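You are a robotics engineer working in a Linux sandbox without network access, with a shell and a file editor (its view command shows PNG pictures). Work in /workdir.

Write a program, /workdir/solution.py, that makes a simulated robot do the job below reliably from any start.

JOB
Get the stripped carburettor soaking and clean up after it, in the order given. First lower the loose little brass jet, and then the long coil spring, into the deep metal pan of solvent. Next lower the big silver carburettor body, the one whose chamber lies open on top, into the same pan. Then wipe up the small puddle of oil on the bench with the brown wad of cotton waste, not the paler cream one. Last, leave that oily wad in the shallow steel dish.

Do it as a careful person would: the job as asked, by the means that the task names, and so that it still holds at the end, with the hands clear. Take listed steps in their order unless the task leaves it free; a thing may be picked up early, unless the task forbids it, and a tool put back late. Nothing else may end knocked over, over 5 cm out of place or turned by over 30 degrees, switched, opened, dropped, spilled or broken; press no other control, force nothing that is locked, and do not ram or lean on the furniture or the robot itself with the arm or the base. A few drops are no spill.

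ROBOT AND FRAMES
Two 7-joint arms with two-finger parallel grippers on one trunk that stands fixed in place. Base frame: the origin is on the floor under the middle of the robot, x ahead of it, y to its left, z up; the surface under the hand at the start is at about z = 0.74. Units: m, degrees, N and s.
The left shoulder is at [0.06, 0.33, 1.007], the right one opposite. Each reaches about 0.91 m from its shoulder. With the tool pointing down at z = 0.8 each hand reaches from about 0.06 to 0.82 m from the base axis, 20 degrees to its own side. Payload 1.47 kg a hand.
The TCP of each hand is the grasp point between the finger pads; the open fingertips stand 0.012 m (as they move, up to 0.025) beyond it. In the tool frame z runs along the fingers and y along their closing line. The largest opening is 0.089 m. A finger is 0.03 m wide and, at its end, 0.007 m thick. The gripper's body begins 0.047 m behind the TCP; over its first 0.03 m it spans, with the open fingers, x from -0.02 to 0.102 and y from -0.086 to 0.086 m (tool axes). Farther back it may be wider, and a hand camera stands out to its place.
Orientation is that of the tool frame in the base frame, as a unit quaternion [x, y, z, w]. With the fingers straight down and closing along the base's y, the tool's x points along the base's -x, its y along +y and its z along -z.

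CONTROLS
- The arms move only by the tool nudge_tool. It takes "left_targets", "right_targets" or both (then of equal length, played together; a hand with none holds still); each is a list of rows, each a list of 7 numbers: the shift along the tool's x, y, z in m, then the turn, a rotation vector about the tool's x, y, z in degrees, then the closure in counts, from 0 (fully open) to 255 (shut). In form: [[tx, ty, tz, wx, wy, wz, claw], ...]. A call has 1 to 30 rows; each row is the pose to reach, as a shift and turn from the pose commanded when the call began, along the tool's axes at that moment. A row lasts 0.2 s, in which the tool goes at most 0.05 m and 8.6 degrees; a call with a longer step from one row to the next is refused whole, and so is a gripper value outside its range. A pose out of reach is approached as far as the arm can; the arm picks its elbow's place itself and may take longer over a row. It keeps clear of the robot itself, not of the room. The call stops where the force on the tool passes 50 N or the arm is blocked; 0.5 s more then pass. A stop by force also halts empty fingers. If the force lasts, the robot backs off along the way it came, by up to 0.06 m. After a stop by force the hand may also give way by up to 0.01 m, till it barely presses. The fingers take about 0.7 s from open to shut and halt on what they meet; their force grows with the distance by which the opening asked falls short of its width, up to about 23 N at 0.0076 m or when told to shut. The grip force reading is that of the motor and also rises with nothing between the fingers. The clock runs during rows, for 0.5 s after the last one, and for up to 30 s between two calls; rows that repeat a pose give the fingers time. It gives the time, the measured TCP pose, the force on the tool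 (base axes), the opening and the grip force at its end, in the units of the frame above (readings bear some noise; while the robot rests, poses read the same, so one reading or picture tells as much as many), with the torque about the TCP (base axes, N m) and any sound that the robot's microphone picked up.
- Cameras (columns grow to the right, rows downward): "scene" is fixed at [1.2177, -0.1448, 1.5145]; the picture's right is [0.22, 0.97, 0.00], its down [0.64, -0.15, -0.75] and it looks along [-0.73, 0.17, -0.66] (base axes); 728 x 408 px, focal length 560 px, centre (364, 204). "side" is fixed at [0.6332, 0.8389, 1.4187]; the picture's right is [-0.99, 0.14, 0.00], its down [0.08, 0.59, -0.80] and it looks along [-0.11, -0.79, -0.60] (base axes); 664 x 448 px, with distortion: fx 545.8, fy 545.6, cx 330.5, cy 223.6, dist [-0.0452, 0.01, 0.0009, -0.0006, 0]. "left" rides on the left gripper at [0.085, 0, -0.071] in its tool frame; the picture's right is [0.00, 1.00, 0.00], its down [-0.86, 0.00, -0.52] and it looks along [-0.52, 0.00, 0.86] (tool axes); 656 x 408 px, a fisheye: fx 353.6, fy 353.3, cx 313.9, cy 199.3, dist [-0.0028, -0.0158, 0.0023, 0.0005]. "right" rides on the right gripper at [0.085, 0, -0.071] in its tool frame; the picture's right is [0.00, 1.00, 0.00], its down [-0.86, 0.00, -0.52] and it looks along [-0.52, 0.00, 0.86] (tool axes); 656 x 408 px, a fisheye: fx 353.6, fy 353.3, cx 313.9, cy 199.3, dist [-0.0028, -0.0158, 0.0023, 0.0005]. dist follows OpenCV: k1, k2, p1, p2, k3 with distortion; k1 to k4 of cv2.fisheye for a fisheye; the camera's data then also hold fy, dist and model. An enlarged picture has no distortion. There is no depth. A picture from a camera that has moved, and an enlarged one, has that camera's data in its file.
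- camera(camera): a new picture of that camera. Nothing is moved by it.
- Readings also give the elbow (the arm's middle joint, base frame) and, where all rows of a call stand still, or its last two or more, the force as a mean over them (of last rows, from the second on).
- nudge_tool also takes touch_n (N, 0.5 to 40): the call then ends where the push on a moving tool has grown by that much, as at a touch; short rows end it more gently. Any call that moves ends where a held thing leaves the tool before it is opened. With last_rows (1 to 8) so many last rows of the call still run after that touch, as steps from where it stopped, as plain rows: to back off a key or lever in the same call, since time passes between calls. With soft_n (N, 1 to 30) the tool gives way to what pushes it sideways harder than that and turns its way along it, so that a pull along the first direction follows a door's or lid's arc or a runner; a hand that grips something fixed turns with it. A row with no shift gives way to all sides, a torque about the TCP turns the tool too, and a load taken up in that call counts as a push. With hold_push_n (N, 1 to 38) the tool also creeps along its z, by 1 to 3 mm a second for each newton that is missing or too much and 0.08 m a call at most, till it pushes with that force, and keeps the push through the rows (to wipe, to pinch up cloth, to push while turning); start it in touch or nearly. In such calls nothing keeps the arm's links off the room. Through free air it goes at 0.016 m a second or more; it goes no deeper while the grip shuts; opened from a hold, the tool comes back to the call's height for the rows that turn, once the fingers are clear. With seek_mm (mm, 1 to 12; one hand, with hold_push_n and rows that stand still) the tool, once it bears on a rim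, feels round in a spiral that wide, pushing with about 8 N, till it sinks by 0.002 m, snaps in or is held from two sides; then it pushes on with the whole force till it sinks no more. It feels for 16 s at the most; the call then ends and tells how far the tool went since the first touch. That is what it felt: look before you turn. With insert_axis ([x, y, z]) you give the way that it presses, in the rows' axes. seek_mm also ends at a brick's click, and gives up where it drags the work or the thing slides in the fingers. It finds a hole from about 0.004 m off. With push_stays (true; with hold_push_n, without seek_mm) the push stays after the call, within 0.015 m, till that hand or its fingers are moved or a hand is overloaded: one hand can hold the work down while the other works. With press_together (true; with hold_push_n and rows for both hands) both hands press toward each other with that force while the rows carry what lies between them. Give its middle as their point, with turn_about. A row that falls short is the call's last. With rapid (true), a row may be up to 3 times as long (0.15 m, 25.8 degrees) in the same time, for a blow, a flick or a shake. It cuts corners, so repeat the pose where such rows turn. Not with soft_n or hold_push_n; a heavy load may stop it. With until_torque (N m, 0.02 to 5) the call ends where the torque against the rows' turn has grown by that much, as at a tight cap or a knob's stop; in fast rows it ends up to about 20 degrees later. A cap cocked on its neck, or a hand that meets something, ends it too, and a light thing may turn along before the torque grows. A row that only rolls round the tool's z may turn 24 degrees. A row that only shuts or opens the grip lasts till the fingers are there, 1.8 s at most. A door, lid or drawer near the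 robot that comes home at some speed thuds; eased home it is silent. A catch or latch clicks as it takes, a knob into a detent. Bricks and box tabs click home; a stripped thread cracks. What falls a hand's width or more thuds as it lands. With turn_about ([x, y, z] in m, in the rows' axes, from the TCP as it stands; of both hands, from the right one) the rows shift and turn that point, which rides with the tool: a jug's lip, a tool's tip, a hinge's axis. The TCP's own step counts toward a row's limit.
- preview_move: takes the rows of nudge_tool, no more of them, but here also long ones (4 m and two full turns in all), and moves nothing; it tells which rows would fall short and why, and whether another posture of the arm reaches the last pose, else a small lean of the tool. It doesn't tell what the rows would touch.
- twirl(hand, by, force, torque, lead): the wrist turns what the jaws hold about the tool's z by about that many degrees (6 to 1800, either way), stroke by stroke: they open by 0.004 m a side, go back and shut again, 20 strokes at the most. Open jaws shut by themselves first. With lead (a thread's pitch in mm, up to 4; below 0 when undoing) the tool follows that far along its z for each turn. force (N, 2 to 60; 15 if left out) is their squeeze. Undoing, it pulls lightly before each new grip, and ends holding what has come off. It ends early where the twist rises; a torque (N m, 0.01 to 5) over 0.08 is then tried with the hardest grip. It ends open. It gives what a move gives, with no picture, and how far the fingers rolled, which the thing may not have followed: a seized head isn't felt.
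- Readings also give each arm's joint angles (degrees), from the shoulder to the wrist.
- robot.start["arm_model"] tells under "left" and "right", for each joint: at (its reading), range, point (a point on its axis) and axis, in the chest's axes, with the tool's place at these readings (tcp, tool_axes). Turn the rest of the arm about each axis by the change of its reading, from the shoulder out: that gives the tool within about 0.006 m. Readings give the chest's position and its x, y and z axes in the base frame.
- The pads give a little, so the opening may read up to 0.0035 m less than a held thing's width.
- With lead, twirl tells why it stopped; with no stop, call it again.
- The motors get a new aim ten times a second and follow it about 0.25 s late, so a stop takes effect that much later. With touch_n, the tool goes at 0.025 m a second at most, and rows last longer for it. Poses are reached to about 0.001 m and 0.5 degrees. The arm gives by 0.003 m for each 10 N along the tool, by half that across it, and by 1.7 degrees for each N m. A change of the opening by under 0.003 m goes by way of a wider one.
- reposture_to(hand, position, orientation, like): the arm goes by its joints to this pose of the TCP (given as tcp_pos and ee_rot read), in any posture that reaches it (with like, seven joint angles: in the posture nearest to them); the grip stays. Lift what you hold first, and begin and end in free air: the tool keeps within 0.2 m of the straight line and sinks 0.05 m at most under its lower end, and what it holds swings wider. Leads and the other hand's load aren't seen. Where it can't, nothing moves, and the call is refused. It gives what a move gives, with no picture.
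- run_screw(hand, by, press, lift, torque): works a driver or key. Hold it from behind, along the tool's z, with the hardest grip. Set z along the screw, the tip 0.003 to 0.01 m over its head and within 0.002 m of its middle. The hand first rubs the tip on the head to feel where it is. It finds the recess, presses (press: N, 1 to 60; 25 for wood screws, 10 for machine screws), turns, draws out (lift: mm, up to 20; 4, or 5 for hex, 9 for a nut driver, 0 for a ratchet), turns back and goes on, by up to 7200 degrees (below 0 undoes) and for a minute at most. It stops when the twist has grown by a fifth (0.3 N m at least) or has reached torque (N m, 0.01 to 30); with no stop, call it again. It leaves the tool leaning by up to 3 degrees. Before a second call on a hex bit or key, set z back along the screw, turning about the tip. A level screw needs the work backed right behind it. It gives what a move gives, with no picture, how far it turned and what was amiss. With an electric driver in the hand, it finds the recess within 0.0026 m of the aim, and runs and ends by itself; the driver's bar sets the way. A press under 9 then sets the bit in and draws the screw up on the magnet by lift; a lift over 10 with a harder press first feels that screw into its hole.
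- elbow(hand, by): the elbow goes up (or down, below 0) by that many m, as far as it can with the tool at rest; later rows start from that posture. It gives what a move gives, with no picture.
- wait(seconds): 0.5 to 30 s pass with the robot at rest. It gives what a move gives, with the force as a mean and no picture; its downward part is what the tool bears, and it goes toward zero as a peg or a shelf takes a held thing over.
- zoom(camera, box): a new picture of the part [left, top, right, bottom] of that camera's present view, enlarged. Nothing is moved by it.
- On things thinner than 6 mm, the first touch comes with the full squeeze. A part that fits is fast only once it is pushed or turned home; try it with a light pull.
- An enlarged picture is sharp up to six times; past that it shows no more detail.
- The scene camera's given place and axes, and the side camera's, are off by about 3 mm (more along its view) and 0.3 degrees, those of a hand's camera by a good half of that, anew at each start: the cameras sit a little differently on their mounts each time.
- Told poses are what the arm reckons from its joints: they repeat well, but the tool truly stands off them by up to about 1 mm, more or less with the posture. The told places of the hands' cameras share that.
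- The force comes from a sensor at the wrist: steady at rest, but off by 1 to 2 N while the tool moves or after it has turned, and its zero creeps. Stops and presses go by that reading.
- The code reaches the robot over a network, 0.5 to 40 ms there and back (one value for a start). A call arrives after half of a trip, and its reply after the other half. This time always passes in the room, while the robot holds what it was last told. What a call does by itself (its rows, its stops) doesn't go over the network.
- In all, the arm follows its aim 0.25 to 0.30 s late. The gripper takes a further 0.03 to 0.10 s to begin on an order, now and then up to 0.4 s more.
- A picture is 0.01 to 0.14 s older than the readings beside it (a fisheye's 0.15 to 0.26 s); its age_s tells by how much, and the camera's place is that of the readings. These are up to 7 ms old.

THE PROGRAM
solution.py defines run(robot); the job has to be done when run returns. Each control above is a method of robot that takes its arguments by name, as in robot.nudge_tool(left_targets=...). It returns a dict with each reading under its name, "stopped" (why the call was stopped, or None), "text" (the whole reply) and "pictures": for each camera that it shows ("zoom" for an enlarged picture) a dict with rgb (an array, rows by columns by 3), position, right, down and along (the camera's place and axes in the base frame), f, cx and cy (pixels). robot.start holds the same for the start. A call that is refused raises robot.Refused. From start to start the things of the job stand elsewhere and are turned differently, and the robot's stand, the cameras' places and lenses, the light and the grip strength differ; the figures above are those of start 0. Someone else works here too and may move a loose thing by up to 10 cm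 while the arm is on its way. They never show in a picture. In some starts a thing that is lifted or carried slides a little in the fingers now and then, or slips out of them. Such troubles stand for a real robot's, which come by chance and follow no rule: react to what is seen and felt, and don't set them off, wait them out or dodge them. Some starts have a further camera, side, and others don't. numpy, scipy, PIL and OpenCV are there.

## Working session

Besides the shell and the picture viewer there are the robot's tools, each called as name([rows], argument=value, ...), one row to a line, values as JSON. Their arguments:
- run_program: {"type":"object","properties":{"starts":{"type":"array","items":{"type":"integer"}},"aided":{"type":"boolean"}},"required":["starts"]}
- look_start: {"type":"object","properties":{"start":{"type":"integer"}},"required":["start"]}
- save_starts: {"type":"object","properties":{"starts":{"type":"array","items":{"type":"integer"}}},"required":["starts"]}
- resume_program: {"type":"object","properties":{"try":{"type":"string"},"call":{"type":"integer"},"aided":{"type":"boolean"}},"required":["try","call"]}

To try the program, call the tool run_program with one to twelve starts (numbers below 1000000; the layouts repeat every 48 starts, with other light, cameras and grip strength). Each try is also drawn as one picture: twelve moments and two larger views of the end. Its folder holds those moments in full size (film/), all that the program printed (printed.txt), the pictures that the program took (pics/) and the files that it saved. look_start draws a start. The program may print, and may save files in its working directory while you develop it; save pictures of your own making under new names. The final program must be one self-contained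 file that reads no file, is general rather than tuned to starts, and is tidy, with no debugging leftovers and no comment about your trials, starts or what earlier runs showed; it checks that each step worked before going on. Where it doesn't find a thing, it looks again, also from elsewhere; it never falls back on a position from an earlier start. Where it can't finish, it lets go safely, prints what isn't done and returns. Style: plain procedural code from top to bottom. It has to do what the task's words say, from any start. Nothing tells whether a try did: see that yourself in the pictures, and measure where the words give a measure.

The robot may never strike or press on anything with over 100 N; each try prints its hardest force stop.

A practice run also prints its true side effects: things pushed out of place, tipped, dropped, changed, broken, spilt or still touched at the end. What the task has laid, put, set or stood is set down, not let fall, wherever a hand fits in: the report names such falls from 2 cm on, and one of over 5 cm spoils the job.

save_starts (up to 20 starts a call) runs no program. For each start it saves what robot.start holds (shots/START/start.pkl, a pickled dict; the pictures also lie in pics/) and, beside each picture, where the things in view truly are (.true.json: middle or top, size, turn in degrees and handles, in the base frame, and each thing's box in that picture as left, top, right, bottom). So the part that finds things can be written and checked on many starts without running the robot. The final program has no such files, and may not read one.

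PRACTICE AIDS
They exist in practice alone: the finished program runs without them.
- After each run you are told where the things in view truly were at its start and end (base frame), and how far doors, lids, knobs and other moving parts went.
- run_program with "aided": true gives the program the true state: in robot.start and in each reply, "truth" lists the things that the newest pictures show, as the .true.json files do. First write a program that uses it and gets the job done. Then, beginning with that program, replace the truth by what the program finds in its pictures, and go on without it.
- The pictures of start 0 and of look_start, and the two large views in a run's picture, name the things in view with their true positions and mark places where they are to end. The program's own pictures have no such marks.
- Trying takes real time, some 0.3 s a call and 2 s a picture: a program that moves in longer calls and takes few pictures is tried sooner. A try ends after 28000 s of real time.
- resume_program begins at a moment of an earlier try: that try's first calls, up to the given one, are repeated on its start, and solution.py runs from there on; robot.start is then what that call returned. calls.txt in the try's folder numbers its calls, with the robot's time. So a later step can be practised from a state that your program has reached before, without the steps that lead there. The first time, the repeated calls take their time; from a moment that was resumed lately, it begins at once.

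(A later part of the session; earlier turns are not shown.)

```bash
cd /workdir && ls && ls dev runs shots && cat dev/motion.py
```

```text
dev
pics
runs
shots
solution.py
start0
dev:
aided1.py
cam.py
dbg.py
exp2.py
exp3.py
kin.py
lib0.py
m.png
m1.png
m_scene_0.png
m_scene_12.png
m_scene_18.png
m_scene_6.png
mont.py
motion.py
truth.py

runs:
002_start1
003_start1
004_start1
005_start1
006_start1
007_start1
008_start0
008_start2
008_start3
008_start4
008_start5
008_start7
009_start5
010_start5
011_start18
011_start2
011_start6
012_start5

shots:
0
1
10
11
12
13
14
15
16
17
18
19
2
3
4
5
6
7
8
9
import cv2
import numpy as np
from scipy.spatial.transform import Rotation as Rot

BENCH = 0.74
FLIP = Rot.from_quat([0, 1, 0, 0])
OPENINGS = [0.0, 0.0056, 0.0157, 0.0269, 0.0368, 0.0536, 0.072, 0.0888]
COUNTS = [250, 235, 210, 180, 150, 100, 50, 0]
TIP_LENGTHS = [0.0246, 0.0251, 0.0255, 0.0253, 0.0246, 0.0224, 0.0185, 0.013]
SHUT = 255
state = {}
claw = {"left": 0, "right": 0}


def note(reply):
    state.update({k: v for k, v in reply.items() if k != "pictures"})
    return reply


def unit(angle):
    return np.array([np.cos(np.radians(angle)), np.sin(np.radians(angle))])


def heading(v):
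    return np.degrees(np.arctan2(v[1], v[0]))


def wrap(angle, period=360.0):
    return (angle + period / 2) % period - period / 2


def at(xy, z):
    return np.array([xy[0], xy[1], z])


def counts(opening):
    return int(np.interp(opening, OPENINGS, COUNTS))


def tip_length(opening):
    return float(np.interp(opening, OPENINGS, TIP_LENGTHS))


def tcp(hand):
    return np.array(state[hand + "_tcp_pos"])


def tool(hand):
    return Rot.from_quat(state[hand + "_ee_rot"])


def width(hand):
    return state[hand + "_grip_width"]


def shoulder(hand):
    return np.array(state["chest position"]) + state["arm_model"][hand]["point"][0]


def outward(hand, xy):
    return heading(np.asarray(xy)[:2] - shoulder(hand)[:2])


def tool_rot(yaw, lean=(0.0, 0.0)):
    swing = Rot.from_rotvec([lean[1], -lean[0], 0.0], degrees=True)
    return swing * Rot.from_euler("z", yaw, degrees=True) * FLIP


def yaw_and_lean(hand):
    z = tool(hand).apply([0, 0, 1])
    lean = unit(heading(z)) * np.degrees(np.arccos(np.clip(-z[2], -1, 1)))
    yaw = heading((tool_rot(0, lean).inv() * tool(hand)).apply([1, 0, 0]) * [1, -1, 1])
    wrist = state[hand + "_joint angles"][6] * np.sign(state["arm_model"][hand]["axis"][0][2]) * -1
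    near = 180 + outward(hand, tcp(hand)) + wrist
    return near + wrap(yaw - near), lean


def easy_yaw(hand, xy, yaw=None, period=180.0):
    middle = 180 + outward(hand, xy)
    return middle if yaw is None else middle + wrap(yaw - middle, period)


def stretch(hand, pos, rot):
    z = rot.apply([0, 0, 1])
    d = np.asarray(pos) - 0.247 * z - shoulder(hand)
    return np.hypot(d @ z, np.linalg.norm(np.cross(d, z)) - 0.076)


def least_lean(hand, pos, way=None, limit=0.635):
    way = unit(outward(hand, pos)) if way is None else way
    for angle in np.arange(0, 66, 2.0):
        if stretch(hand, pos, tool_rot(0, way * angle)) < limit:
            return way * angle
    return None


def play(robot, hand, poses, grip=None, **options):
    if grip is not None:
        claw[hand] = grip
    reply = None
    for first in range(0, len(poses), 20):
        p0, back = tcp(hand), tool(hand).inv()
        rows = [[*map(float, back.apply(p - p0)), *map(float, (back * r).as_rotvec(degrees=True)), claw[hand]]
                for p, r in poses[first:first + 20]]
        reply = note(robot.nudge_tool(**{hand + "_targets": rows}, **options))
        if reply["stopped"]:
            break
    return reply


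def move(robot, hand, pos, yaw=None, lean=None, grip=None, step=0.04, turn=7.5, rest=0, **options):
    p0 = tcp(hand)
    yaw0, lean0 = yaw_and_lean(hand)
    pos = np.asarray(pos, float)
    yaw = yaw0 if yaw is None else yaw
    lean = lean0 if lean is None else np.asarray(lean, float)
    swing = np.hypot(yaw - yaw0, np.linalg.norm(lean - lean0))
    n = int(np.ceil(max(1, np.linalg.norm(pos - p0) / step, swing / turn)))
    poses = [(p0 + (pos - p0) * s, tool_rot(yaw0 + (yaw - yaw0) * s, lean0 + (lean - lean0) * s))
             for s in np.arange(1, n + 1) / n]
    return play(robot, hand, poses + poses[-1:] * rest, grip, **options)


def set_grip(robot, hand, grip):
    claw[hand] = grip
    return note(robot.nudge_tool(**{hand + "_targets": [[0, 0, 0, 0, 0, 0, grip]] * 2}))


def square_up(robot, hand, pos):
    side = -np.sign(state["arm_model"][hand]["axis"][0][2])
    like = [float(-side * outward(hand, pos)), -10.0, 0.0, 120.0, 0.0, 70.0, 0.0]
    rot = tool_rot(easy_yaw(hand, pos))
    return note(robot.reposture_to(hand=hand, position=list(map(float, pos)), orientation=list(map(float, rot.as_quat())), like=like))
```

```bash
cd /workdir && cat dev/dbg.py dev/aided1.py dev/cam.py dev/truth.py dev/mont.py
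```

```text
def T(r,name):
    t=[t for t in r['truth'] if t['name']==name]
    return t[0] if t else None
def project(pic,P):
    d=np.asarray(P,float)-pic['position']
    x,y,z=d@pic['right'],d@pic['down'],d@pic['along']
    k=pic.get('dist');m=pic.get('model')
    if m=='fisheye':
        r=np.hypot(x,y);t=np.arctan2(r,z);t2=t*t
        s=t*(1+t2*(k[0]+t2*(k[1]+t2*(k[2]+t2*k[3]))))/np.maximum(r,1e-9)
        a,b=x*s,y*s
    else: a,b=x/z,y/z
    return pic['cx']+pic['f']*a,pic['cy']+pic.get('fy',pic['f'])*b
def zoom_at(robot,cam,P,half):
    pic=robot.start['pictures'][cam] if cam in('scene','side') else robot.camera(camera=cam)['pictures'][cam]
    u,v=project(pic,P);w=half/np.linalg.norm(P-pic['position'])*pic['f']
    H,W=pic['rgb'].shape[:2]
    box=[int(max(0,u-w)),int(max(0,v-w)),int(min(W,u+w)),int(min(H,v+w))]
    try: return robot.zoom(camera=cam,box=box)
    except robot.Refused as e: print(e)
def brief(tag,r,h): print(tag,r['clock'],(r['stopped'] or '-')[:50],r[h+'_tcp_pos'],'F',r[h+'_wrist_force'],'T',r[h+'_torque'],'w',r[h+'_grip_width'],r[h+'_grasp_force'],[k+str(r[k]) for k in r if 'reach' in k or 'sound' in k or 'hear' in k])
def carb_grip(h,c,cy):
    best=None
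    for way in (0,180,-90,90):
        for lean in range(0,56,5):
            if way==90 and lean>25: continue
            L=unit(cy+way)*lean
            if stretch(h,at(c,0.845)-tool_rot(0,L).apply([0,0,0.022]),tool_rot(0,L))<0.642:
                cost=lean+(3 if way in(0,180) else 0)
                if best is None or cost<best[0]: best=(cost,way,lean)
                break
    return best
def run(robot):
    st=note(robot.start)
    def see(name,cam):
        return T(robot.camera(camera=cam),name)
    def rel(tag,name,h):
        t=see(name,h)
        if t is None: print('   ',tag,name,'unseen');return
        print('   ',tag,state['clock'],'rel',np.round(tool(h).inv().apply(np.array(t['centre'])-tcp(h)),3),'z',t['centre'][2],t.get('tilt'),'w',width(h),state[h+'_grasp_force'],'Fz',state[h+'_wrist_force'][2])
    def mv(h,*a,**k):
        r=move(robot,h,*a,**k)
        ex=[x+str(r[x]) for x in r if x not in KEYS and 'allow' not in x]
        if ex or (r['stopped'] and 'touch_n' not in k): print('  !!',r['clock'],r['stopped'],ex,r[h+'_tcp_pos'])
        return r
    KEYS=set(st)|{'left_mean force','right_mean force'}
    known={t['name']:t for t in st['truth']}
    def update(name,h):
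        t=see(name,h)
        if t and np.linalg.norm(np.array(t['centre'])-known[name]['centre'])>0.004:
            print('  MOVED',name,state['clock'],known[name]['centre'],t['centre'],known[name].get('yaw'),t.get('yaw'),'tcp',tcp(h));known[name]=t;return True
    square_up(robot,'right',[0.40,-0.30,1.05]); square_up(robot,'left',[0.40,0.25,1.05])
    for x in (0.38,0.68):
        for h,y in(('right',-0.22),('left',0.24)):
            mv(h,[x,y,1.05],180,(31,0));robot.camera(camera=h)
    mv('right',[0.35,-0.42,1.05],170,(0,0));mv('left',[0.45,0.2,1.0],180,(0,0))
    h='left'
    for name,off in(('main jet',(-0.034,0)),('slide spring',(-0.03,0))):
      for attempt in range(3):
        for k in range(3):
            t=known[name];c=np.array(t['centre']);ax=t['yaw']+(90 if name=='main jet' else 0)
            yaw=easy_yaw(h,c,ax)
            mv(h,at(c,0.90),yaw,grip=counts(0.032))
            if update(name,h):continue
            mv(h,at(c,0.80))
            if update(name,h):mv(h,at(c,0.90));continue
            break
        mv(h,at(c,0.772))
        mv(h,at(c,0.76),step=0.002,touch_n=2)
        mv(h,tcp(h)+[0,0,0.001])
        set_grip(robot,h,SHUT);rel('shut',name,h)
        mv(h,at(c,0.89),step=0.02);rel('lift',name,h)
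        pan=np.array(known['wash pan']['centre'])
        if width(h)>0.003:
          for k in range(3):
            pan=np.array(known['wash pan']['centre'])
            yaw=easy_yaw(h,pan);R=tool_rot(yaw);p=pan+R.apply([*off,0])
            mv(h,at(p,0.89),yaw);rel('over',name,h)
            if not update('wash pan',h):break
        if width(h)<0.003:
            robot.wait(seconds=1);mv(h,at(tcp(h),0.95),grip=0)
            for cam in ('left','scene','right'):update(name,cam)
            continue
        mv(h,at(p,0.78),step=0.01);rel('in',name,h)
        mv(h,at(p,0.765),step=0.002,touch_n=2)
        mv(h,tcp(h)+[0,0,0.001])
        set_grip(robot,h,counts(width(h)+0.012))
        mv(h,at(p,0.90),step=0.02);rel('out',name,h)
        break
    name='stripped carburettor'
    for attempt in range(2):
        for k in range(3):
            t=known[name];c=np.array(t['centre']);cy=t['yaw'];c=at(c[:2]-0.0058*unit(cy),0)
            g=carb_grip(h,c,cy);print('grip',g)
            if g is None: break
            _,way,lean=g
            L=unit(cy+way)*lean;yaw=easy_yaw(h,c,cy+way+180,360 if lean>10 else 180);R=tool_rot(yaw,L)
            s=np.interp(lean,[0,15,45],[0,0.003,0.0105])
            xy=c[:2]+unit(cy+way)*s+(unit(cy)*np.interp(lean,[0,45],[0,0.006]) if way in(0,180) else 0)
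            def pos(z,w): return at(xy,z+0.015*np.sin(np.radians(lean)))-R.apply([0,0,tip_length(w)])
            hov=pos(0.87,0.072)-at(unit(outward(h,c))*0.03*(lean>0),0)
            mv(h,at(tcp(h),0.93));mv(h,at(hov,0.93),yaw,L,grip=counts(0.072))
            if update(name,h):continue
            mv(h,pos(0.835,0.072))
            if update(name,h):mv(h,hov+[0,0,0.03]);continue
            break
        if g is None: break
        mv(h,pos(0.82,0.072));mv(h,pos(0.803,0.072),step=0.002,touch_n=1.5)
        print('  low corner',round(0.803+tcp(h)[2]-pos(0.803,0.072)[2],4))
        mv(h,tcp(h)+[0,0,0.001]-R.apply([0,0,0.0035]))
        set_grip(robot,h,SHUT);rel('shut',name,h)
        p0=tcp(h);offs=p0[:2]-c[:2]
        mv(h,p0+[0,0,0.015],step=0.005);rel('lift',name,h)
        pan=np.array(known['wash pan']['centre'])
        back=-unit(outward(h,c))*0.03*(lean>0)
        if width(h)>0.03: mv(h,p0+at(back,0.125),step=0.02);rel('lift',name,h)
        if width(h)>0.03:
          for k in range(3):
            pan=np.array(known['wash pan']['centre'])
            mv(h,at(pan[:2]+offs,p0[2]+0.125),step=0.02);rel('over',name,h)
            if not update('wash pan',h):break
        if width(h)<0.03:
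            robot.wait(seconds=1);mv(h,at(tcp(h),0.97),grip=0)
            for cam in ('left','scene','right'):update(name,cam)
            print('  carb dropped',known[name])
            if known[name]['tilt']>10 or np.linalg.norm(np.array(known[name]['centre'])-pan)<0.09:break
            continue
        mv(h,at(tcp(h),p0[2]+0.015),step=0.01);rel('in',name,h)
        mv(h,at(tcp(h),p0[2]-0.005),step=0.002,touch_n=4);rel('touch',name,h)
        set_grip(robot,h,counts(0.072));mv(h,at(tcp(h),0.95),step=0.02)
        break
    mv(h,[0.35,0.5,1.05],easy_yaw(h,[0.35,0.5]),(0,0))
    h='right';name='oily cotton waste'
    j=np.array(T(st,'main jet')['centre']);pud=j+[0.13,-0.02,0]
    for k in range(3):
        c=np.array(known[name]['centre']);cs=np.array(known[name]['corners'])
        yaw=easy_yaw(h,c,heading(cs[0]+cs[1]-cs[2]-cs[3]))
        mv(h,at(c,0.88),yaw,least_lean(h,at(c,0.88)))
        if update(name,h):continue
        mv(h,at(c,0.81),yaw,least_lean(h,at(c,0.78)))
        if update(name,h):mv(h,at(c,0.88));continue
        break
    mv(h,at(c,0.767),step=0.004,touch_n=8)
    set_grip(robot,h,counts(0.035));rel('shut',name,h)
    mv(h,at(c,0.83),step=0.02);rel('lift',name,h)
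    mv(h,at(pud,0.83),lean=(0,0));rel('over',name,h)
    mv(h,at(pud,0.767),step=0.01)
    for d in (0.04,-0.04):mv(h,at(pud+[d,0,0],0.767),step=0.01);rel('wipe',name,h)
    mv(h,at(pud,0.85));rel('lift',name,h)
    for k in range(3):
        d=np.array(known['steel parts dish']['centre'])
        mv(h,at(d,0.85));rel('over',name,h)
        if not update('steel parts dish',h):break
    mv(h,at(d,0.80));mv(h,at(d,0.772),step=0.003,touch_n=4);rel('dish',name,h)
    set_grip(robot,h,counts(0.085))
    mv(h,at(d,0.90),step=0.02)
import json,numpy as np,cv2
from PIL import Image
def load(f):
    f=f.replace('.png','')
    p=json.load(open(f+'.json'));p={k:(np.array(v) if isinstance(v,list) else v) for k,v in p.items()}
    p['rgb']=np.array(Image.open(f+'.png').convert('RGB'));return p
def project(pic,P):
    d=np.asarray(P,float)-pic['position']
    x,y,z=d@pic['right'],d@pic['down'],d@pic['along']
    k=pic.get('dist');m=pic.get('model')
    if m=='fisheye':
        r=np.hypot(x,y);t=np.arctan2(r,z);t2=t*t
        s=t*(1+t2*(k[0]+t2*(k[1]+t2*(k[2]+t2*k[3]))))/np.maximum(r,1e-9)
        a,b=x*s,y*s;ok=t<1.2
    else:
        ok=z>1e-3;zz=np.where(ok,z,1);a,b=x/zz,y/zz
        if k is not None:
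            r2=a*a+b*b;g=1+r2*(k[0]+r2*(k[1]+r2*k[4]));ok=ok&(r2<1.5)
            a,b=a*g+2*k[2]*a*b+k[3]*(r2+2*a*a),b*g+k[2]*(r2+2*b*b)+2*k[3]*a*b
    u=pic['cx']+pic['f']*a;v=pic['cy']+pic.get('fy',pic['f'])*b
    return np.where(ok,u,-1e4),np.where(ok,v,-1e4)
def ray(pic,u,v):
    a,b=(u-pic['cx'])/pic['f'],(v-pic['cy'])/pic.get('fy',pic['f'])
    if pic.get('model')=='fisheye':
        k=pic['dist'];r=np.hypot(a,b);t=r
        for _ in range(8):
            t2=t*t;t=r/(1+t2*(k[0]+t2*(k[1]+t2*(k[2]+t2*k[3]))))
        d=np.array([a/r*np.sin(t),b/r*np.sin(t),np.cos(t)])
    else: d=np.array([a,b,1])
    d=d[0]*pic['right']+d[1]*pic['down']+d[2]*pic['along'];return d/np.linalg.norm(d)
def tri(obs):
    A=np.zeros((3,3));b=np.zeros(3)
    for pic,u,v in obs:
        d=ray(pic,u,v);Q=np.eye(3)-np.outer(d,d);A+=Q;b+=Q@pic['position']
    P=np.linalg.solve(A,b)
    return P,[round(float(np.linalg.norm(np.cross(P-p['position'],ray(p,u,v))))*1000,2) for p,u,v in obs]
def ortho(pic,c,half,res,yaw=0):
    n=int(round(half/res));g=np.arange(-n,n+1)*res
    U,V=np.meshgrid(g,-g);a=np.radians(yaw)
    P=np.stack([c[0]+U*np.cos(a)-V*np.sin(a),c[1]+U*np.sin(a)+V*np.cos(a),np.full_like(U,c[2])],-1)
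    u,v=project(pic,P)
    return cv2.remap(pic['rgb'],(u-.5).astype('f4'),(v-.5).astype('f4'),cv2.INTER_LINEAR)
import json,glob,pickle,sys
import numpy as np
def truth(s):
    T={}
    for f in glob.glob(f'/workdir/shots/{s}/pics/*.true.json'):
        for t in json.load(open(f))['things']:
            T.setdefault(t['name'],dict(t,seen=[]))['seen'].append(f.split('_')[-1].split('.')[0])
    return T
def start(s): return pickle.load(open(f'/workdir/shots/{s}/start.pkl','rb'))
if __name__=='__main__':
  for s in map(int,sys.argv[1:]):
    S=start(s);T=truth(s)
    print('==',s,list(S['pictures']),S['left_tcp_pos'],S['right_tcp_pos'],S['chest position'],S['pictures']['scene']['position'])
    for n,t in sorted(T.items()):
        print('  ',n,t['centre'],t.get('size'),t.get('yaw'),t.get('tilt'),t.get('foot_top_z',t.get('top_z')),t['seen'])
import sys
from PIL import Image, ImageDraw
def mont(files,out,cols=2,w=None):
    ims=[Image.open(f).convert('RGB') for f in files]
    if w: ims=[i.resize((w,int(i.height*w/i.width))) for i in ims]
    W=max(i.width for i in ims);H=max(i.height for i in ims)
    rows=(len(ims)+cols-1)//cols
    M=Image.new('RGB',(W*cols,H*rows))
    for k,i in enumerate(ims):
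        ImageDraw.Draw(i).text((3,3),'/'.join(files[k].split('/')[-3:]),fill=(255,255,0))
        M.paste(i,(W*(k%cols),H*(k//cols)))
    M.save(out)
if __name__=='__main__':
    mont(sys.argv[3:],'/workdir/dev/m.png',int(sys.argv[1]),int(sys.argv[2]) or None)
```

View /workdir/start0/pics/000_scene.png

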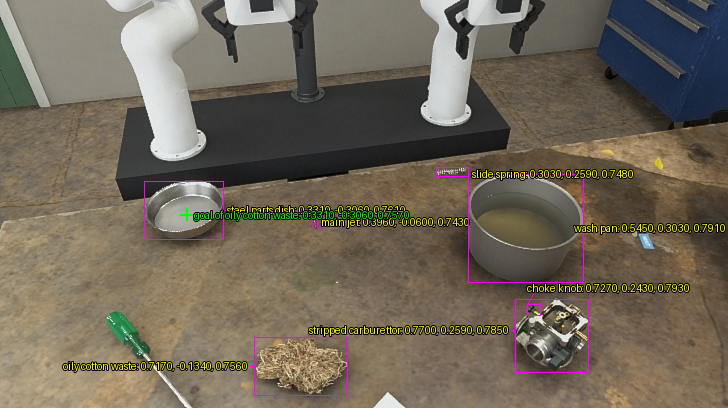

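```bash
cd /workdir && ls runs/008_start5 runs/008_start5/pics | head -80; cat runs/008_start5/printed.txt | head -60; cat runs/008_start5/calls.txt | head -80
```

```text
runs/008_start5:
calls.txt
film
film.png
pics
printed.txt
solution.py

runs/008_start5/pics:
000_left.json
000_left.png
000_right.json
000_right.png
000_scene.json
000_scene.png
000_side.json
000_side.png
005_right.json
005_right.png
007_left.json
007_left.png
010_right.json
010_right.png
012_left.json
012_left.png
017_left.json
017_left.png
020_left.json
020_left.png
026_left.json
026_left.png
028_left.json
028_left.png
030_left.json
030_left.png
031_left.json
031_left.png
034_left.json
034_left.png
040_left.json
040_left.png
042_left.json
042_left.png
044_left.json
044_left.png
050_left.json
050_left.png
053_left.json
053_left.png
055_left.json
055_left.png
056_left.json
056_left.png
059_left.json
059_left.png
065_left.json
065_left.png
068_left.json
068_left.png
071_left.json
071_left.png
077_left.json
077_left.png
079_left.json
079_left.png
081_left.json
081_left.png
085_left.json
085_left.png
086_scene.json
086_scene.png
087_right.json
087_right.png
091_right.json
091_right.png
093_right.json
093_right.png
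097_right.json
097_right.png
099_right.json
  !! 27.8 stopped in row 6 (left hand): the force on the tool changed by as much as was asked; the commanded pose now lies on the row's line, as far along as the tool got ["stopped in row 6 (left hand)the force on the tool changed by as much as was asked; the commanded pose now lies on the row's line, as far along as the tool got"] [0.4458, -0.0601, 0.7652]
    shut 30.8 rel [0.    0.    0.021] z 0.744 84 w 0.0073 22.2 Fz -0.1
    lift 32.9 rel [-0.001 -0.     0.022] z 0.868 84 w 0.0073 21.9 Fz -0.1
    over 35.1 rel [-0.    -0.001  0.022] z 0.869 83 w 0.0067 22.0 Fz -0.1
    in 38.2 rel [-0.    -0.     0.022] z 0.758 83 w 0.0067 22.2 Fz 0.2
  !! 40.4 stopped in row 7 (left hand): the force on the tool changed by as much as was asked; the commanded pose now lies on the row's line, as far along as the tool got ["stopped in row 7 (left hand)the force on the tool changed by as much as was asked; the commanded pose now lies on the row's line, as far along as the tool got"] [0.5416, 0.2085, 0.769]
    out 44.4 rel [-0.     0.001  0.153] z 0.747 85 w 0.0192 0.1 Fz -0.2
  !! 51.4 stopped in row 7 (left hand): the force on the tool changed by as much as was asked; the commanded pose now lies on the row's line, as far along as the tool got ["stopped in row 7 (left hand)the force on the tool changed by as much as was asked; the commanded pose now lies on the row's line, as far along as the tool got"] [0.3803, 0.2395, 0.7653]
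    shut 53.6 rel [0.001 0.    0.018] z 0.748 2 w 0.0151 22.4 Fz -0.2
    lift 55.6 rel [ 0.001 -0.     0.018] z 0.872 2 w 0.0151 22.0 Fz -0.3
    over 58.7 rel [-0.    -0.     0.018] z 0.872 2 w 0.0151 21.8 Fz -0.1
    in 61.8 rel [0.    0.    0.018] z 0.762 2 w 0.0151 22.1 Fz -0.1
  !! 63.1 stopped in row 4 (left hand): the force on the tool changed by as much as was asked; the commanded pose now lies on the row's line, as far along as the tool got ["stopped in row 4 (left hand)the force on the tool changed by as much as was asked; the commanded pose now lies on the row's line, as far along as the tool got"] [0.5469, 0.2072, 0.7778]
    out 67.2 rel [0.001 0.003 0.095] z 0.805 93 w 0.0259 0.0 Fz -0.1
grip (20, -90, 20)
  !! 76.0 stopped in row 7 (left hand): the force on the tool changed by as much as was asked; the commanded pose now lies on the row's line, as far along as the tool got ["stopped in row 7 (left hand)the force on the tool changed by as much as was asked; the commanded pose now lies on the row's line, as far along as the tool got"] [0.8453, 0.2422, 0.832]
  low corner 0.8095
    shut 78.2 rel [-0.015 -0.003  0.049] z 0.786 0 w 0.0572 22.1 Fz 1.5
    lift 79.6 rel [-0.015 -0.003  0.05 ] z 0.8 0 w 0.0572 22.1 Fz -4.4
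  !! 82.1 stopped in row 6 (left hand): the held thing left the tool; the commanded pose is now the measured one ['stopped in row 6 (left hand)the held thing left the tool; the commanded pose is now the measured one'] [0.8149, 0.2442, 0.963]
    lift 82.1 rel [-0.177  0.007  0.122] z 0.787 123 w 0.0 17.6 Fz 0.1
  MOVED stripped carburettor 84.5 [0.849, 0.247, 0.785] [0.696, 0.28, 0.787] 70.0 129.0 tcp [0.8147 0.2443 0.9693]
  carb dropped {'name': 'stripped carburettor', 'centre': [0.696, 0.28, 0.787], 'size': [0.102, 0.088, 0.091], 'yaw': 129.0, 'tilt': 123, 'foot_top_z': [0.714, 0.86]}
    shut 98.8 rel [-0.003  0.     0.012] z 0.756 None w 0.0373 9.4 Fz 2.2
    lift 100.3 rel [-0.003 -0.001  0.014] z 0.816 None w 0.0367 8.9 Fz 0.0
    over 102.0 rel [-0.003  0.     0.013] z 0.817 None w 0.0367 8.6 Fz -0.4
    wipe 105.5 rel [-0.002 -0.     0.01 ] z 0.756 None w 0.0367 8.3 Fz 2.9
    wipe 107.7 rel [-0.003 -0.001  0.011] z 0.756 None w 0.0373 9.1 Fz 2.5
    lift 109.0 rel [-0.003 -0.     0.013] z 0.835 None w 0.0367 8.7 Fz -0.8
    over 111.6 rel [-0.002 -0.     0.013] z 0.838 None w 0.0367 8.9 Fz -0.7
  !! 115.1 stopped in row 9 (right hand): the force on the tool changed by as much as was asked; the commanded pose now lies on the row's line, as far along as the tool got ["stopped in row 9 (right hand)the force on the tool changed by as much as was asked; the commanded pose now lies on the row's line, as far along as the tool got"] [0.4824, -0.3977, 0.7818]
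    dish 115.1 rel [-0.003 -0.     0.011] z 0.771 None w 0.0373 8.7 Fz 1.8
1 3.6 s reposture_to
2 7.0 s reposture_to
3 8.6 s nudge_tool
4 8.7 s camera
5 10.3 s nudge_tool
6 10.3 s camera
7 13.3 s nudge_tool
8 13.4 s camera
9 15.6 s nudge_tool
10 15.6 s camera
11 19.1 s nudge_tool
12 20.9 s nudge_tool
13 23.7 s nudge_tool
14 23.7 s camera
15 25.1 s nudge_tool
16 25.1 s camera
17 26.1 s nudge_tool
18 27.8 s nudge_tool
19 29.4 s nudge_tool
20 30.8 s nudge_tool
21 30.9 s camera
22 32.9 s nudge_tool
23 32.9 s camera
24 35.1 s nudge_tool
25 35.2 s camera
26 35.2 s camera
27 38.2 s nudge_tool
28 38.3 s camera
29 40.4 s nudge_tool
30 41.1 s nudge_tool
31 42.4 s nudge_tool
32 44.4 s nudge_tool
33 44.4 s camera
34 47.4 s nudge_tool
35 47.5 s camera
36 48.7 s nudge_tool
37 48.7 s camera
38 49.5 s nudge_tool
39 51.4 s nudge_tool
40 52.2 s nudge_tool
41 53.6 s nudge_tool
42 53.6 s camera
43 55.6 s nudge_tool
44 55.7 s camera
45 58.7 s nudge_tool
46 58.7 s camera
47 58.8 s camera
48 61.8 s nudge_tool
49 61.9 s camera
50 63.1 s nudge_tool
51 64.0 s nudge_tool
52 65.2 s nudge_tool
53 67.2 s nudge_tool
54 67.2 s camera
55 68.0 s nudge_tool
56 70.8 s nudge_tool
57 70.9 s camera
58 72.3 s nudge_tool
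59 72.3 s camera
60 73.9 s nudge_tool
61 76.0 s nudge_tool
62 77.0 s nudge_tool
63 78.2 s nudge_tool
64 78.2 s camera
65 79.6 s nudge_tool
66 79.7 s camera
67 82.1 s nudge_tool
68 82.2 s camera
69 83.7 s wait
70 84.5 s nudge_tool
71 84.6 s camera
72 84.6 s camera
73 84.7 s camera
74 88.9 s nudge_tool
75 92.3 s nudge_tool
76 92.4 s camera
77 93.4 s nudge_tool
78 93.4 s camera
79 96.2 s nudge_tool
80 98.8 s nudge_tool
```

```bash
cd /workdir && python3 dev/mont.py 3 0 runs/008_start{0,2,3}/pics/007_left.png runs/008_start{0,2,3}/pics/012_left.png runs/008_start{0,2,3}/pics/005_right.png runs/008_start{0,2,3}/pics/010_right.png
```

```text
(no output)
```

View /workdir/dev/m.png

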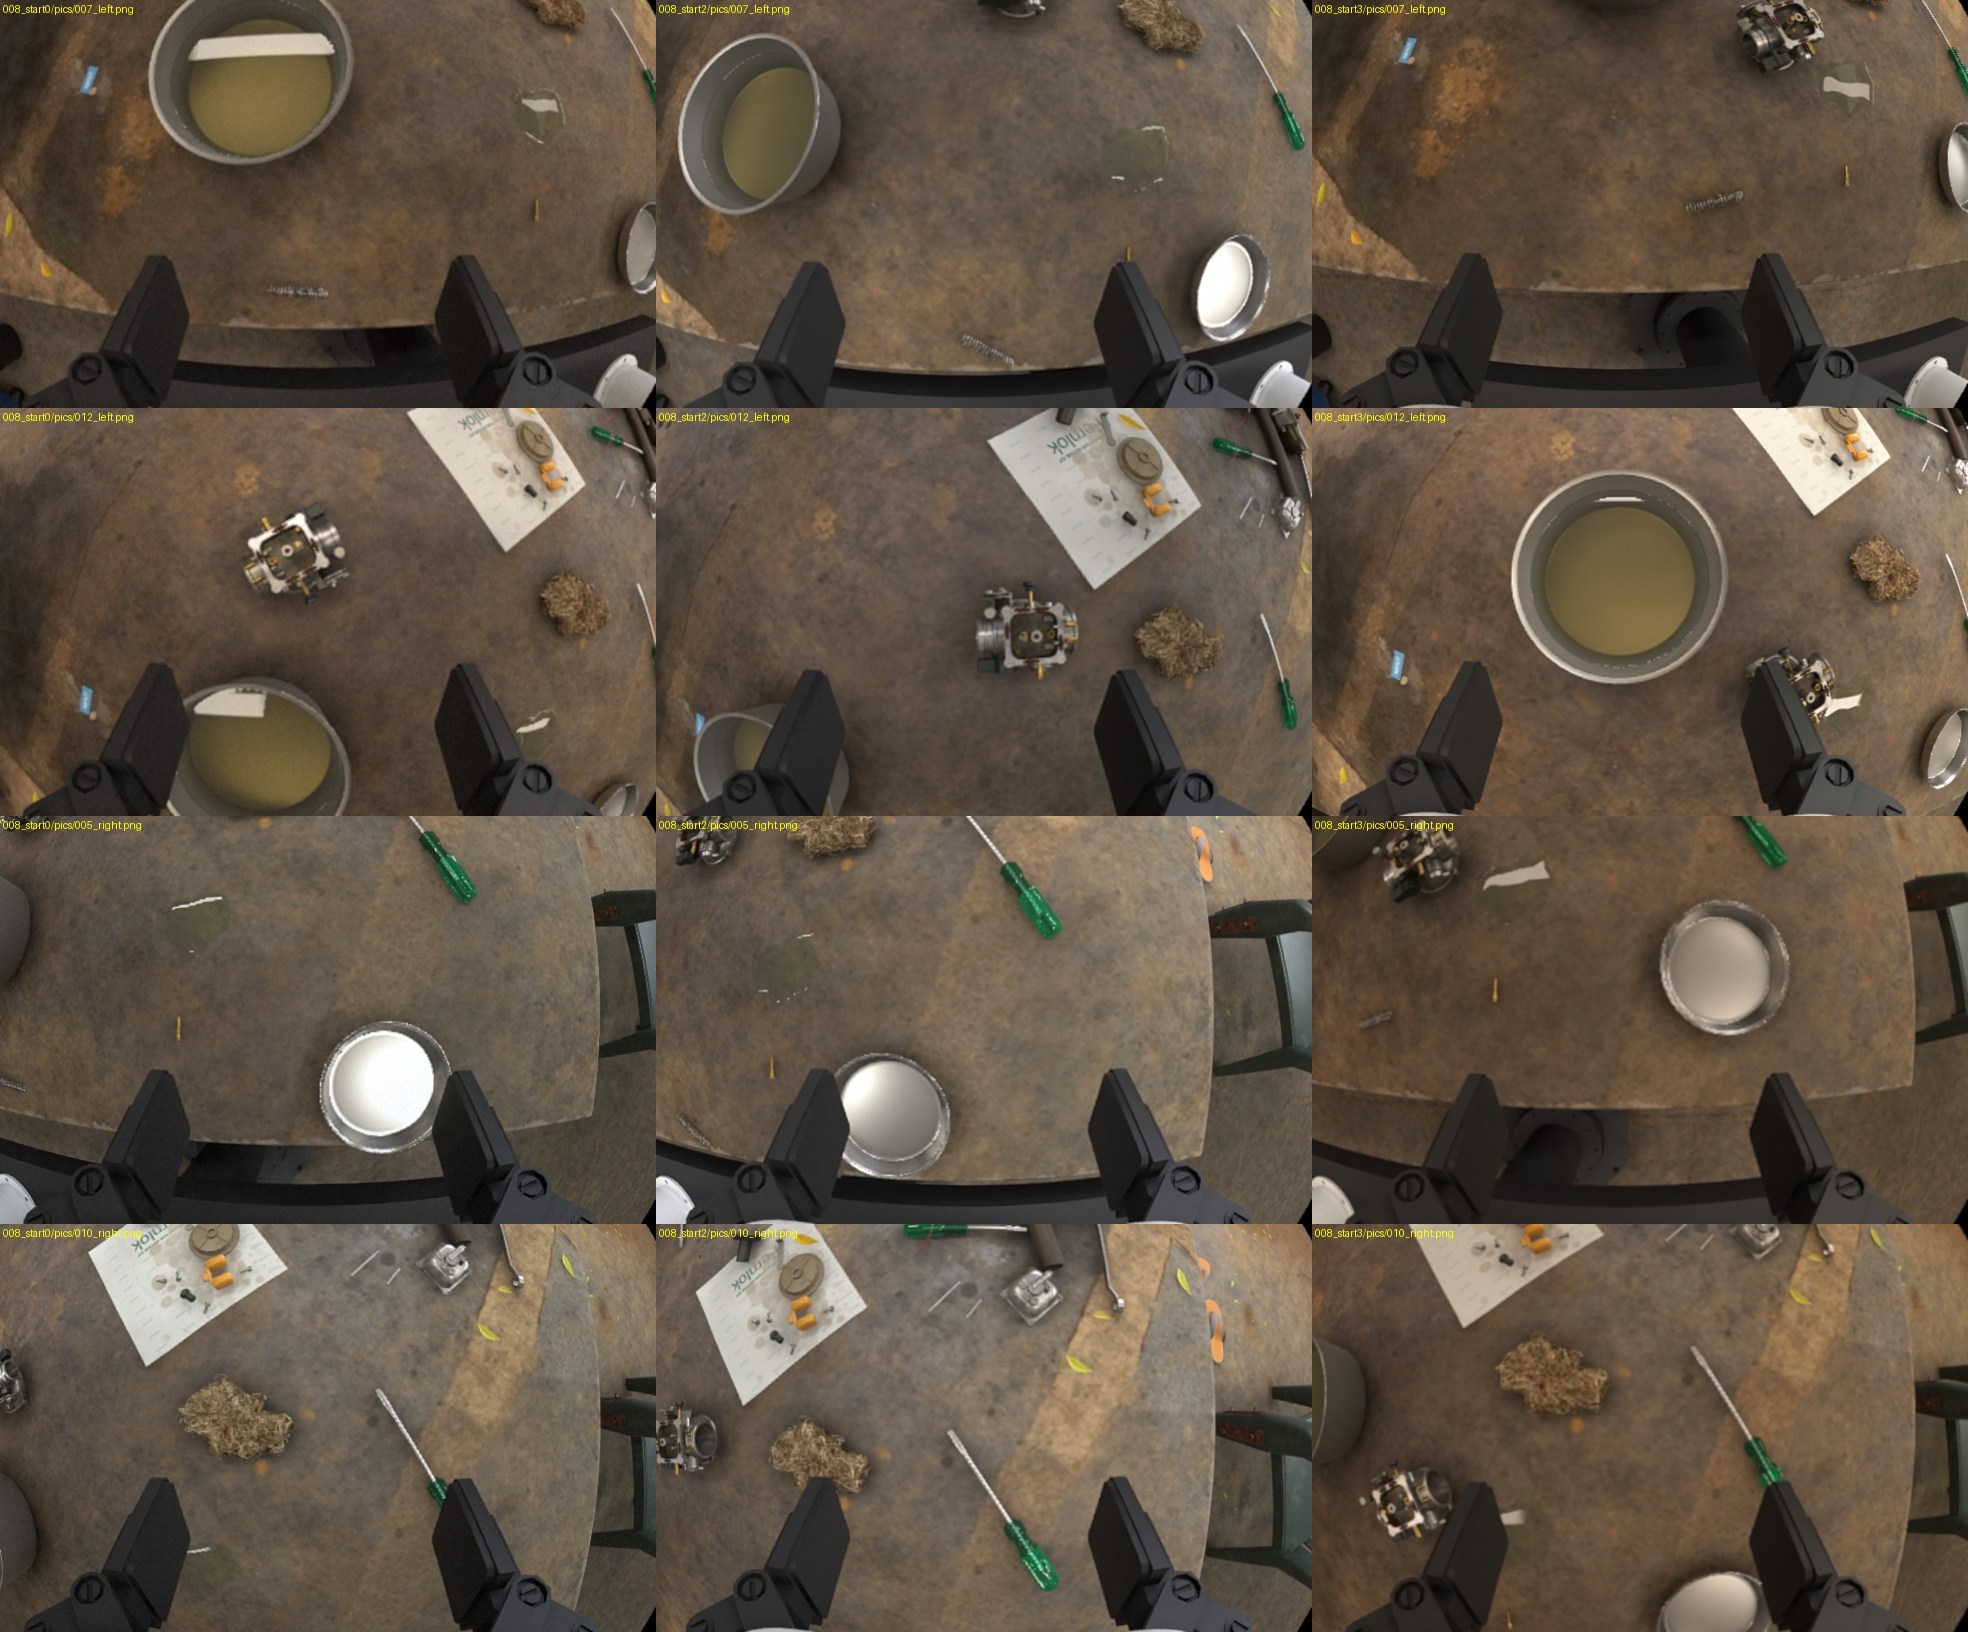

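```bash
cd /workdir && for r in 002 003 004 005 006 007; do echo $r; ls runs/${r}_start1/pics | grep png | tr '\n' ' '; echo; done; cat runs/007_start1/solution.py | tail -40; cat runs/008_start5/pics/007_left.json
```

```text
002
000_left.png 000_right.png 000_scene.png 000_side.png 002_left.png 003_zoom.png 006_left.png 007_zoom.png 010_left.png 011_zoom.png 013_left.png 014_zoom.png 015_zoom.png 016_side.png 017_scene.png 
003
000_left.png 000_right.png 000_scene.png 000_side.png 006_left.png 007_zoom.png 012_left.png 013_zoom.png 018_left.png 019_zoom.png 024_left.png 025_zoom.png 064_right.png 065_zoom.png 068_right.png 069_zoom.png 071_right.png 072_zoom.png 074_right.png 075_zoom.png 078_right.png 079_zoom.png 
004
000_left.png 000_right.png 000_scene.png 000_side.png 059_left.png 060_zoom.png 066_left.png 067_zoom.png 074_left.png 075_zoom.png 076_side.png 077_zoom.png 
005
000_left.png 000_right.png 000_scene.png 000_side.png 006_left.png 007_zoom.png 015_left.png 016_zoom.png 022_zoom.png 028_left.png 029_zoom.png 032_left.png 033_zoom.png 040_left.png 041_zoom.png 047_zoom.png 053_left.png 054_zoom.png 058_right.png 059_zoom.png 064_zoom.png 066_zoom.png 068_zoom.png 069_right.png 072_zoom.png 074_zoom.png 075_right.png 
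006
000_left.png 000_right.png 000_scene.png 000_side.png 005_right.png 006_zoom.png 012_side.png 015_side.png 017_side.png 019_side.png 022_side.png 026_side.png 028_zoom.png 031_right.png 032_zoom.png 033_side.png 039_side.png 041_side.png 045_right.png 046_zoom.png 047_side.png 052_side.png 054_side.png 057_side.png 059_side.png 063_right.png 064_zoom.png 065_side.png 070_side.png 073_side.png 074_right.png 075_zoom.png 
007
000_left.png 000_right.png 000_scene.png 000_side.png 004_left.png 013_left.png 018_left.png 028_left.png 032_left.png 042_left.png 047_left.png 057_left.png 062_left.png 071_left.png 076_left.png 086_left.png 091_left.png 100_left.png 105_left.png 115_left.png 119_left.png 128_left.png 133_left.png 142_left.png 
    except robot.Refused as e: print(e)
def brief(tag,r,h): print(tag,r['clock'],(r['stopped'] or '-')[:50],r[h+'_tcp_pos'],'F',r[h+'_wrist_force'],'T',r[h+'_torque'],'w',r[h+'_grip_width'],r[h+'_grasp_force'],[k+str(r[k]) for k in r if 'reach' in k or 'sound' in k or 'hear' in k])
def run(robot):
    st=note(robot.start)
    square_up(robot,'right',[0.35,-0.4,1.05]); square_up(robot,'left',[0.5,0.15,1.0])
    h='left'
    def carb():
        t=T(robot.camera(camera=h),'stripped carburettor');return np.array(t['centre']),t['yaw'],t['tilt']
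    def test(tag,way,lean,x,y,w=0.075,lift=True):
        c,cy,_=carb()
        Rc=Rot.from_euler('z',cy,degrees=True)
        yaw=cy+way+180
        if lean==0: yaw=easy_yaw(h,c,yaw)
        else: yaw=easy_yaw(h,c,yaw,360)
        L=unit(cy+way)*lean;R=tool_rot(yaw,L)
        sx=1 if R.apply([1,0,0])[2]<0 else -1
        def pos(z,w):
            tip=at(c+Rc.apply([x,y,0]),z+0.015*np.sin(np.radians(lean)))
            return tip-R.apply([0,0,tip_length(w)])
        move(robot,h,at(tcp(h),0.92));move(robot,h,at(pos(0.84,w),0.92),yaw,L,grip=counts(w))
        move(robot,h,pos(0.822,w))
        r=move(robot,h,pos(0.78,w),step=0.002,touch_n=1.5)
        z=0.78+tcp(h)[2]-pos(0.78,w)[2]
        move(robot,h,tcp(h)+[0,0,0.0015+(tip_length(0.055)-tip_length(w))*np.cos(np.radians(lean))])
        r=set_grip(robot,h,SHUT)
        print(tag,way,lean,x,y,'low corner z',round(z,4),'w',width(h),'F',r['left_wrist_force'],end=' ')
        p=tcp(h)
        move(robot,h,p+[0,0,0.012],step=0.004,rest=4)
        c2,cy2,t2=carb();print('moved',np.round(Rc.inv().apply(c2-c),3),cy2-cy,t2,'w',width(h),state['left_torque'])
        move(robot,h,p,step=0.004);set_grip(robot,h,counts(w));move(robot,h,at(p,0.92))
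    test('Y centre',180,0,-0.0058,0)
    test('Y +x',180,0,0.009,0)
    test('Y -x',180,0,-0.033,0)
    test('X centre',90,0,-0.0058,0.002)
    test('X side',90,0,-0.0058,0.028)
    test('Y from -x',0,40,0.012,0)
    test('Y from -x',0,40,-0.014,0)
    test('X from +y',-90,40,-0.0058,-0.011)
    test('X from +y',-90,40,-0.0058,0.005)
    test('Y from -x',0,20,0.016,0)
{"position": [0.4164, 0.24, 1.1534], "right": [-0.0038, -1.0, 0.0003], "down": [-1.0, 0.0038, 0.001], "along": [-0.001, -0.0003, -1.0], "f": 353.6, "cx": 313.9, "cy": 199.3, "fy": 353.3, "dist": [-0.0028, -0.0158, 0.0023, 0.0005], "model": "fisheye", "age_s": 0.223}
```

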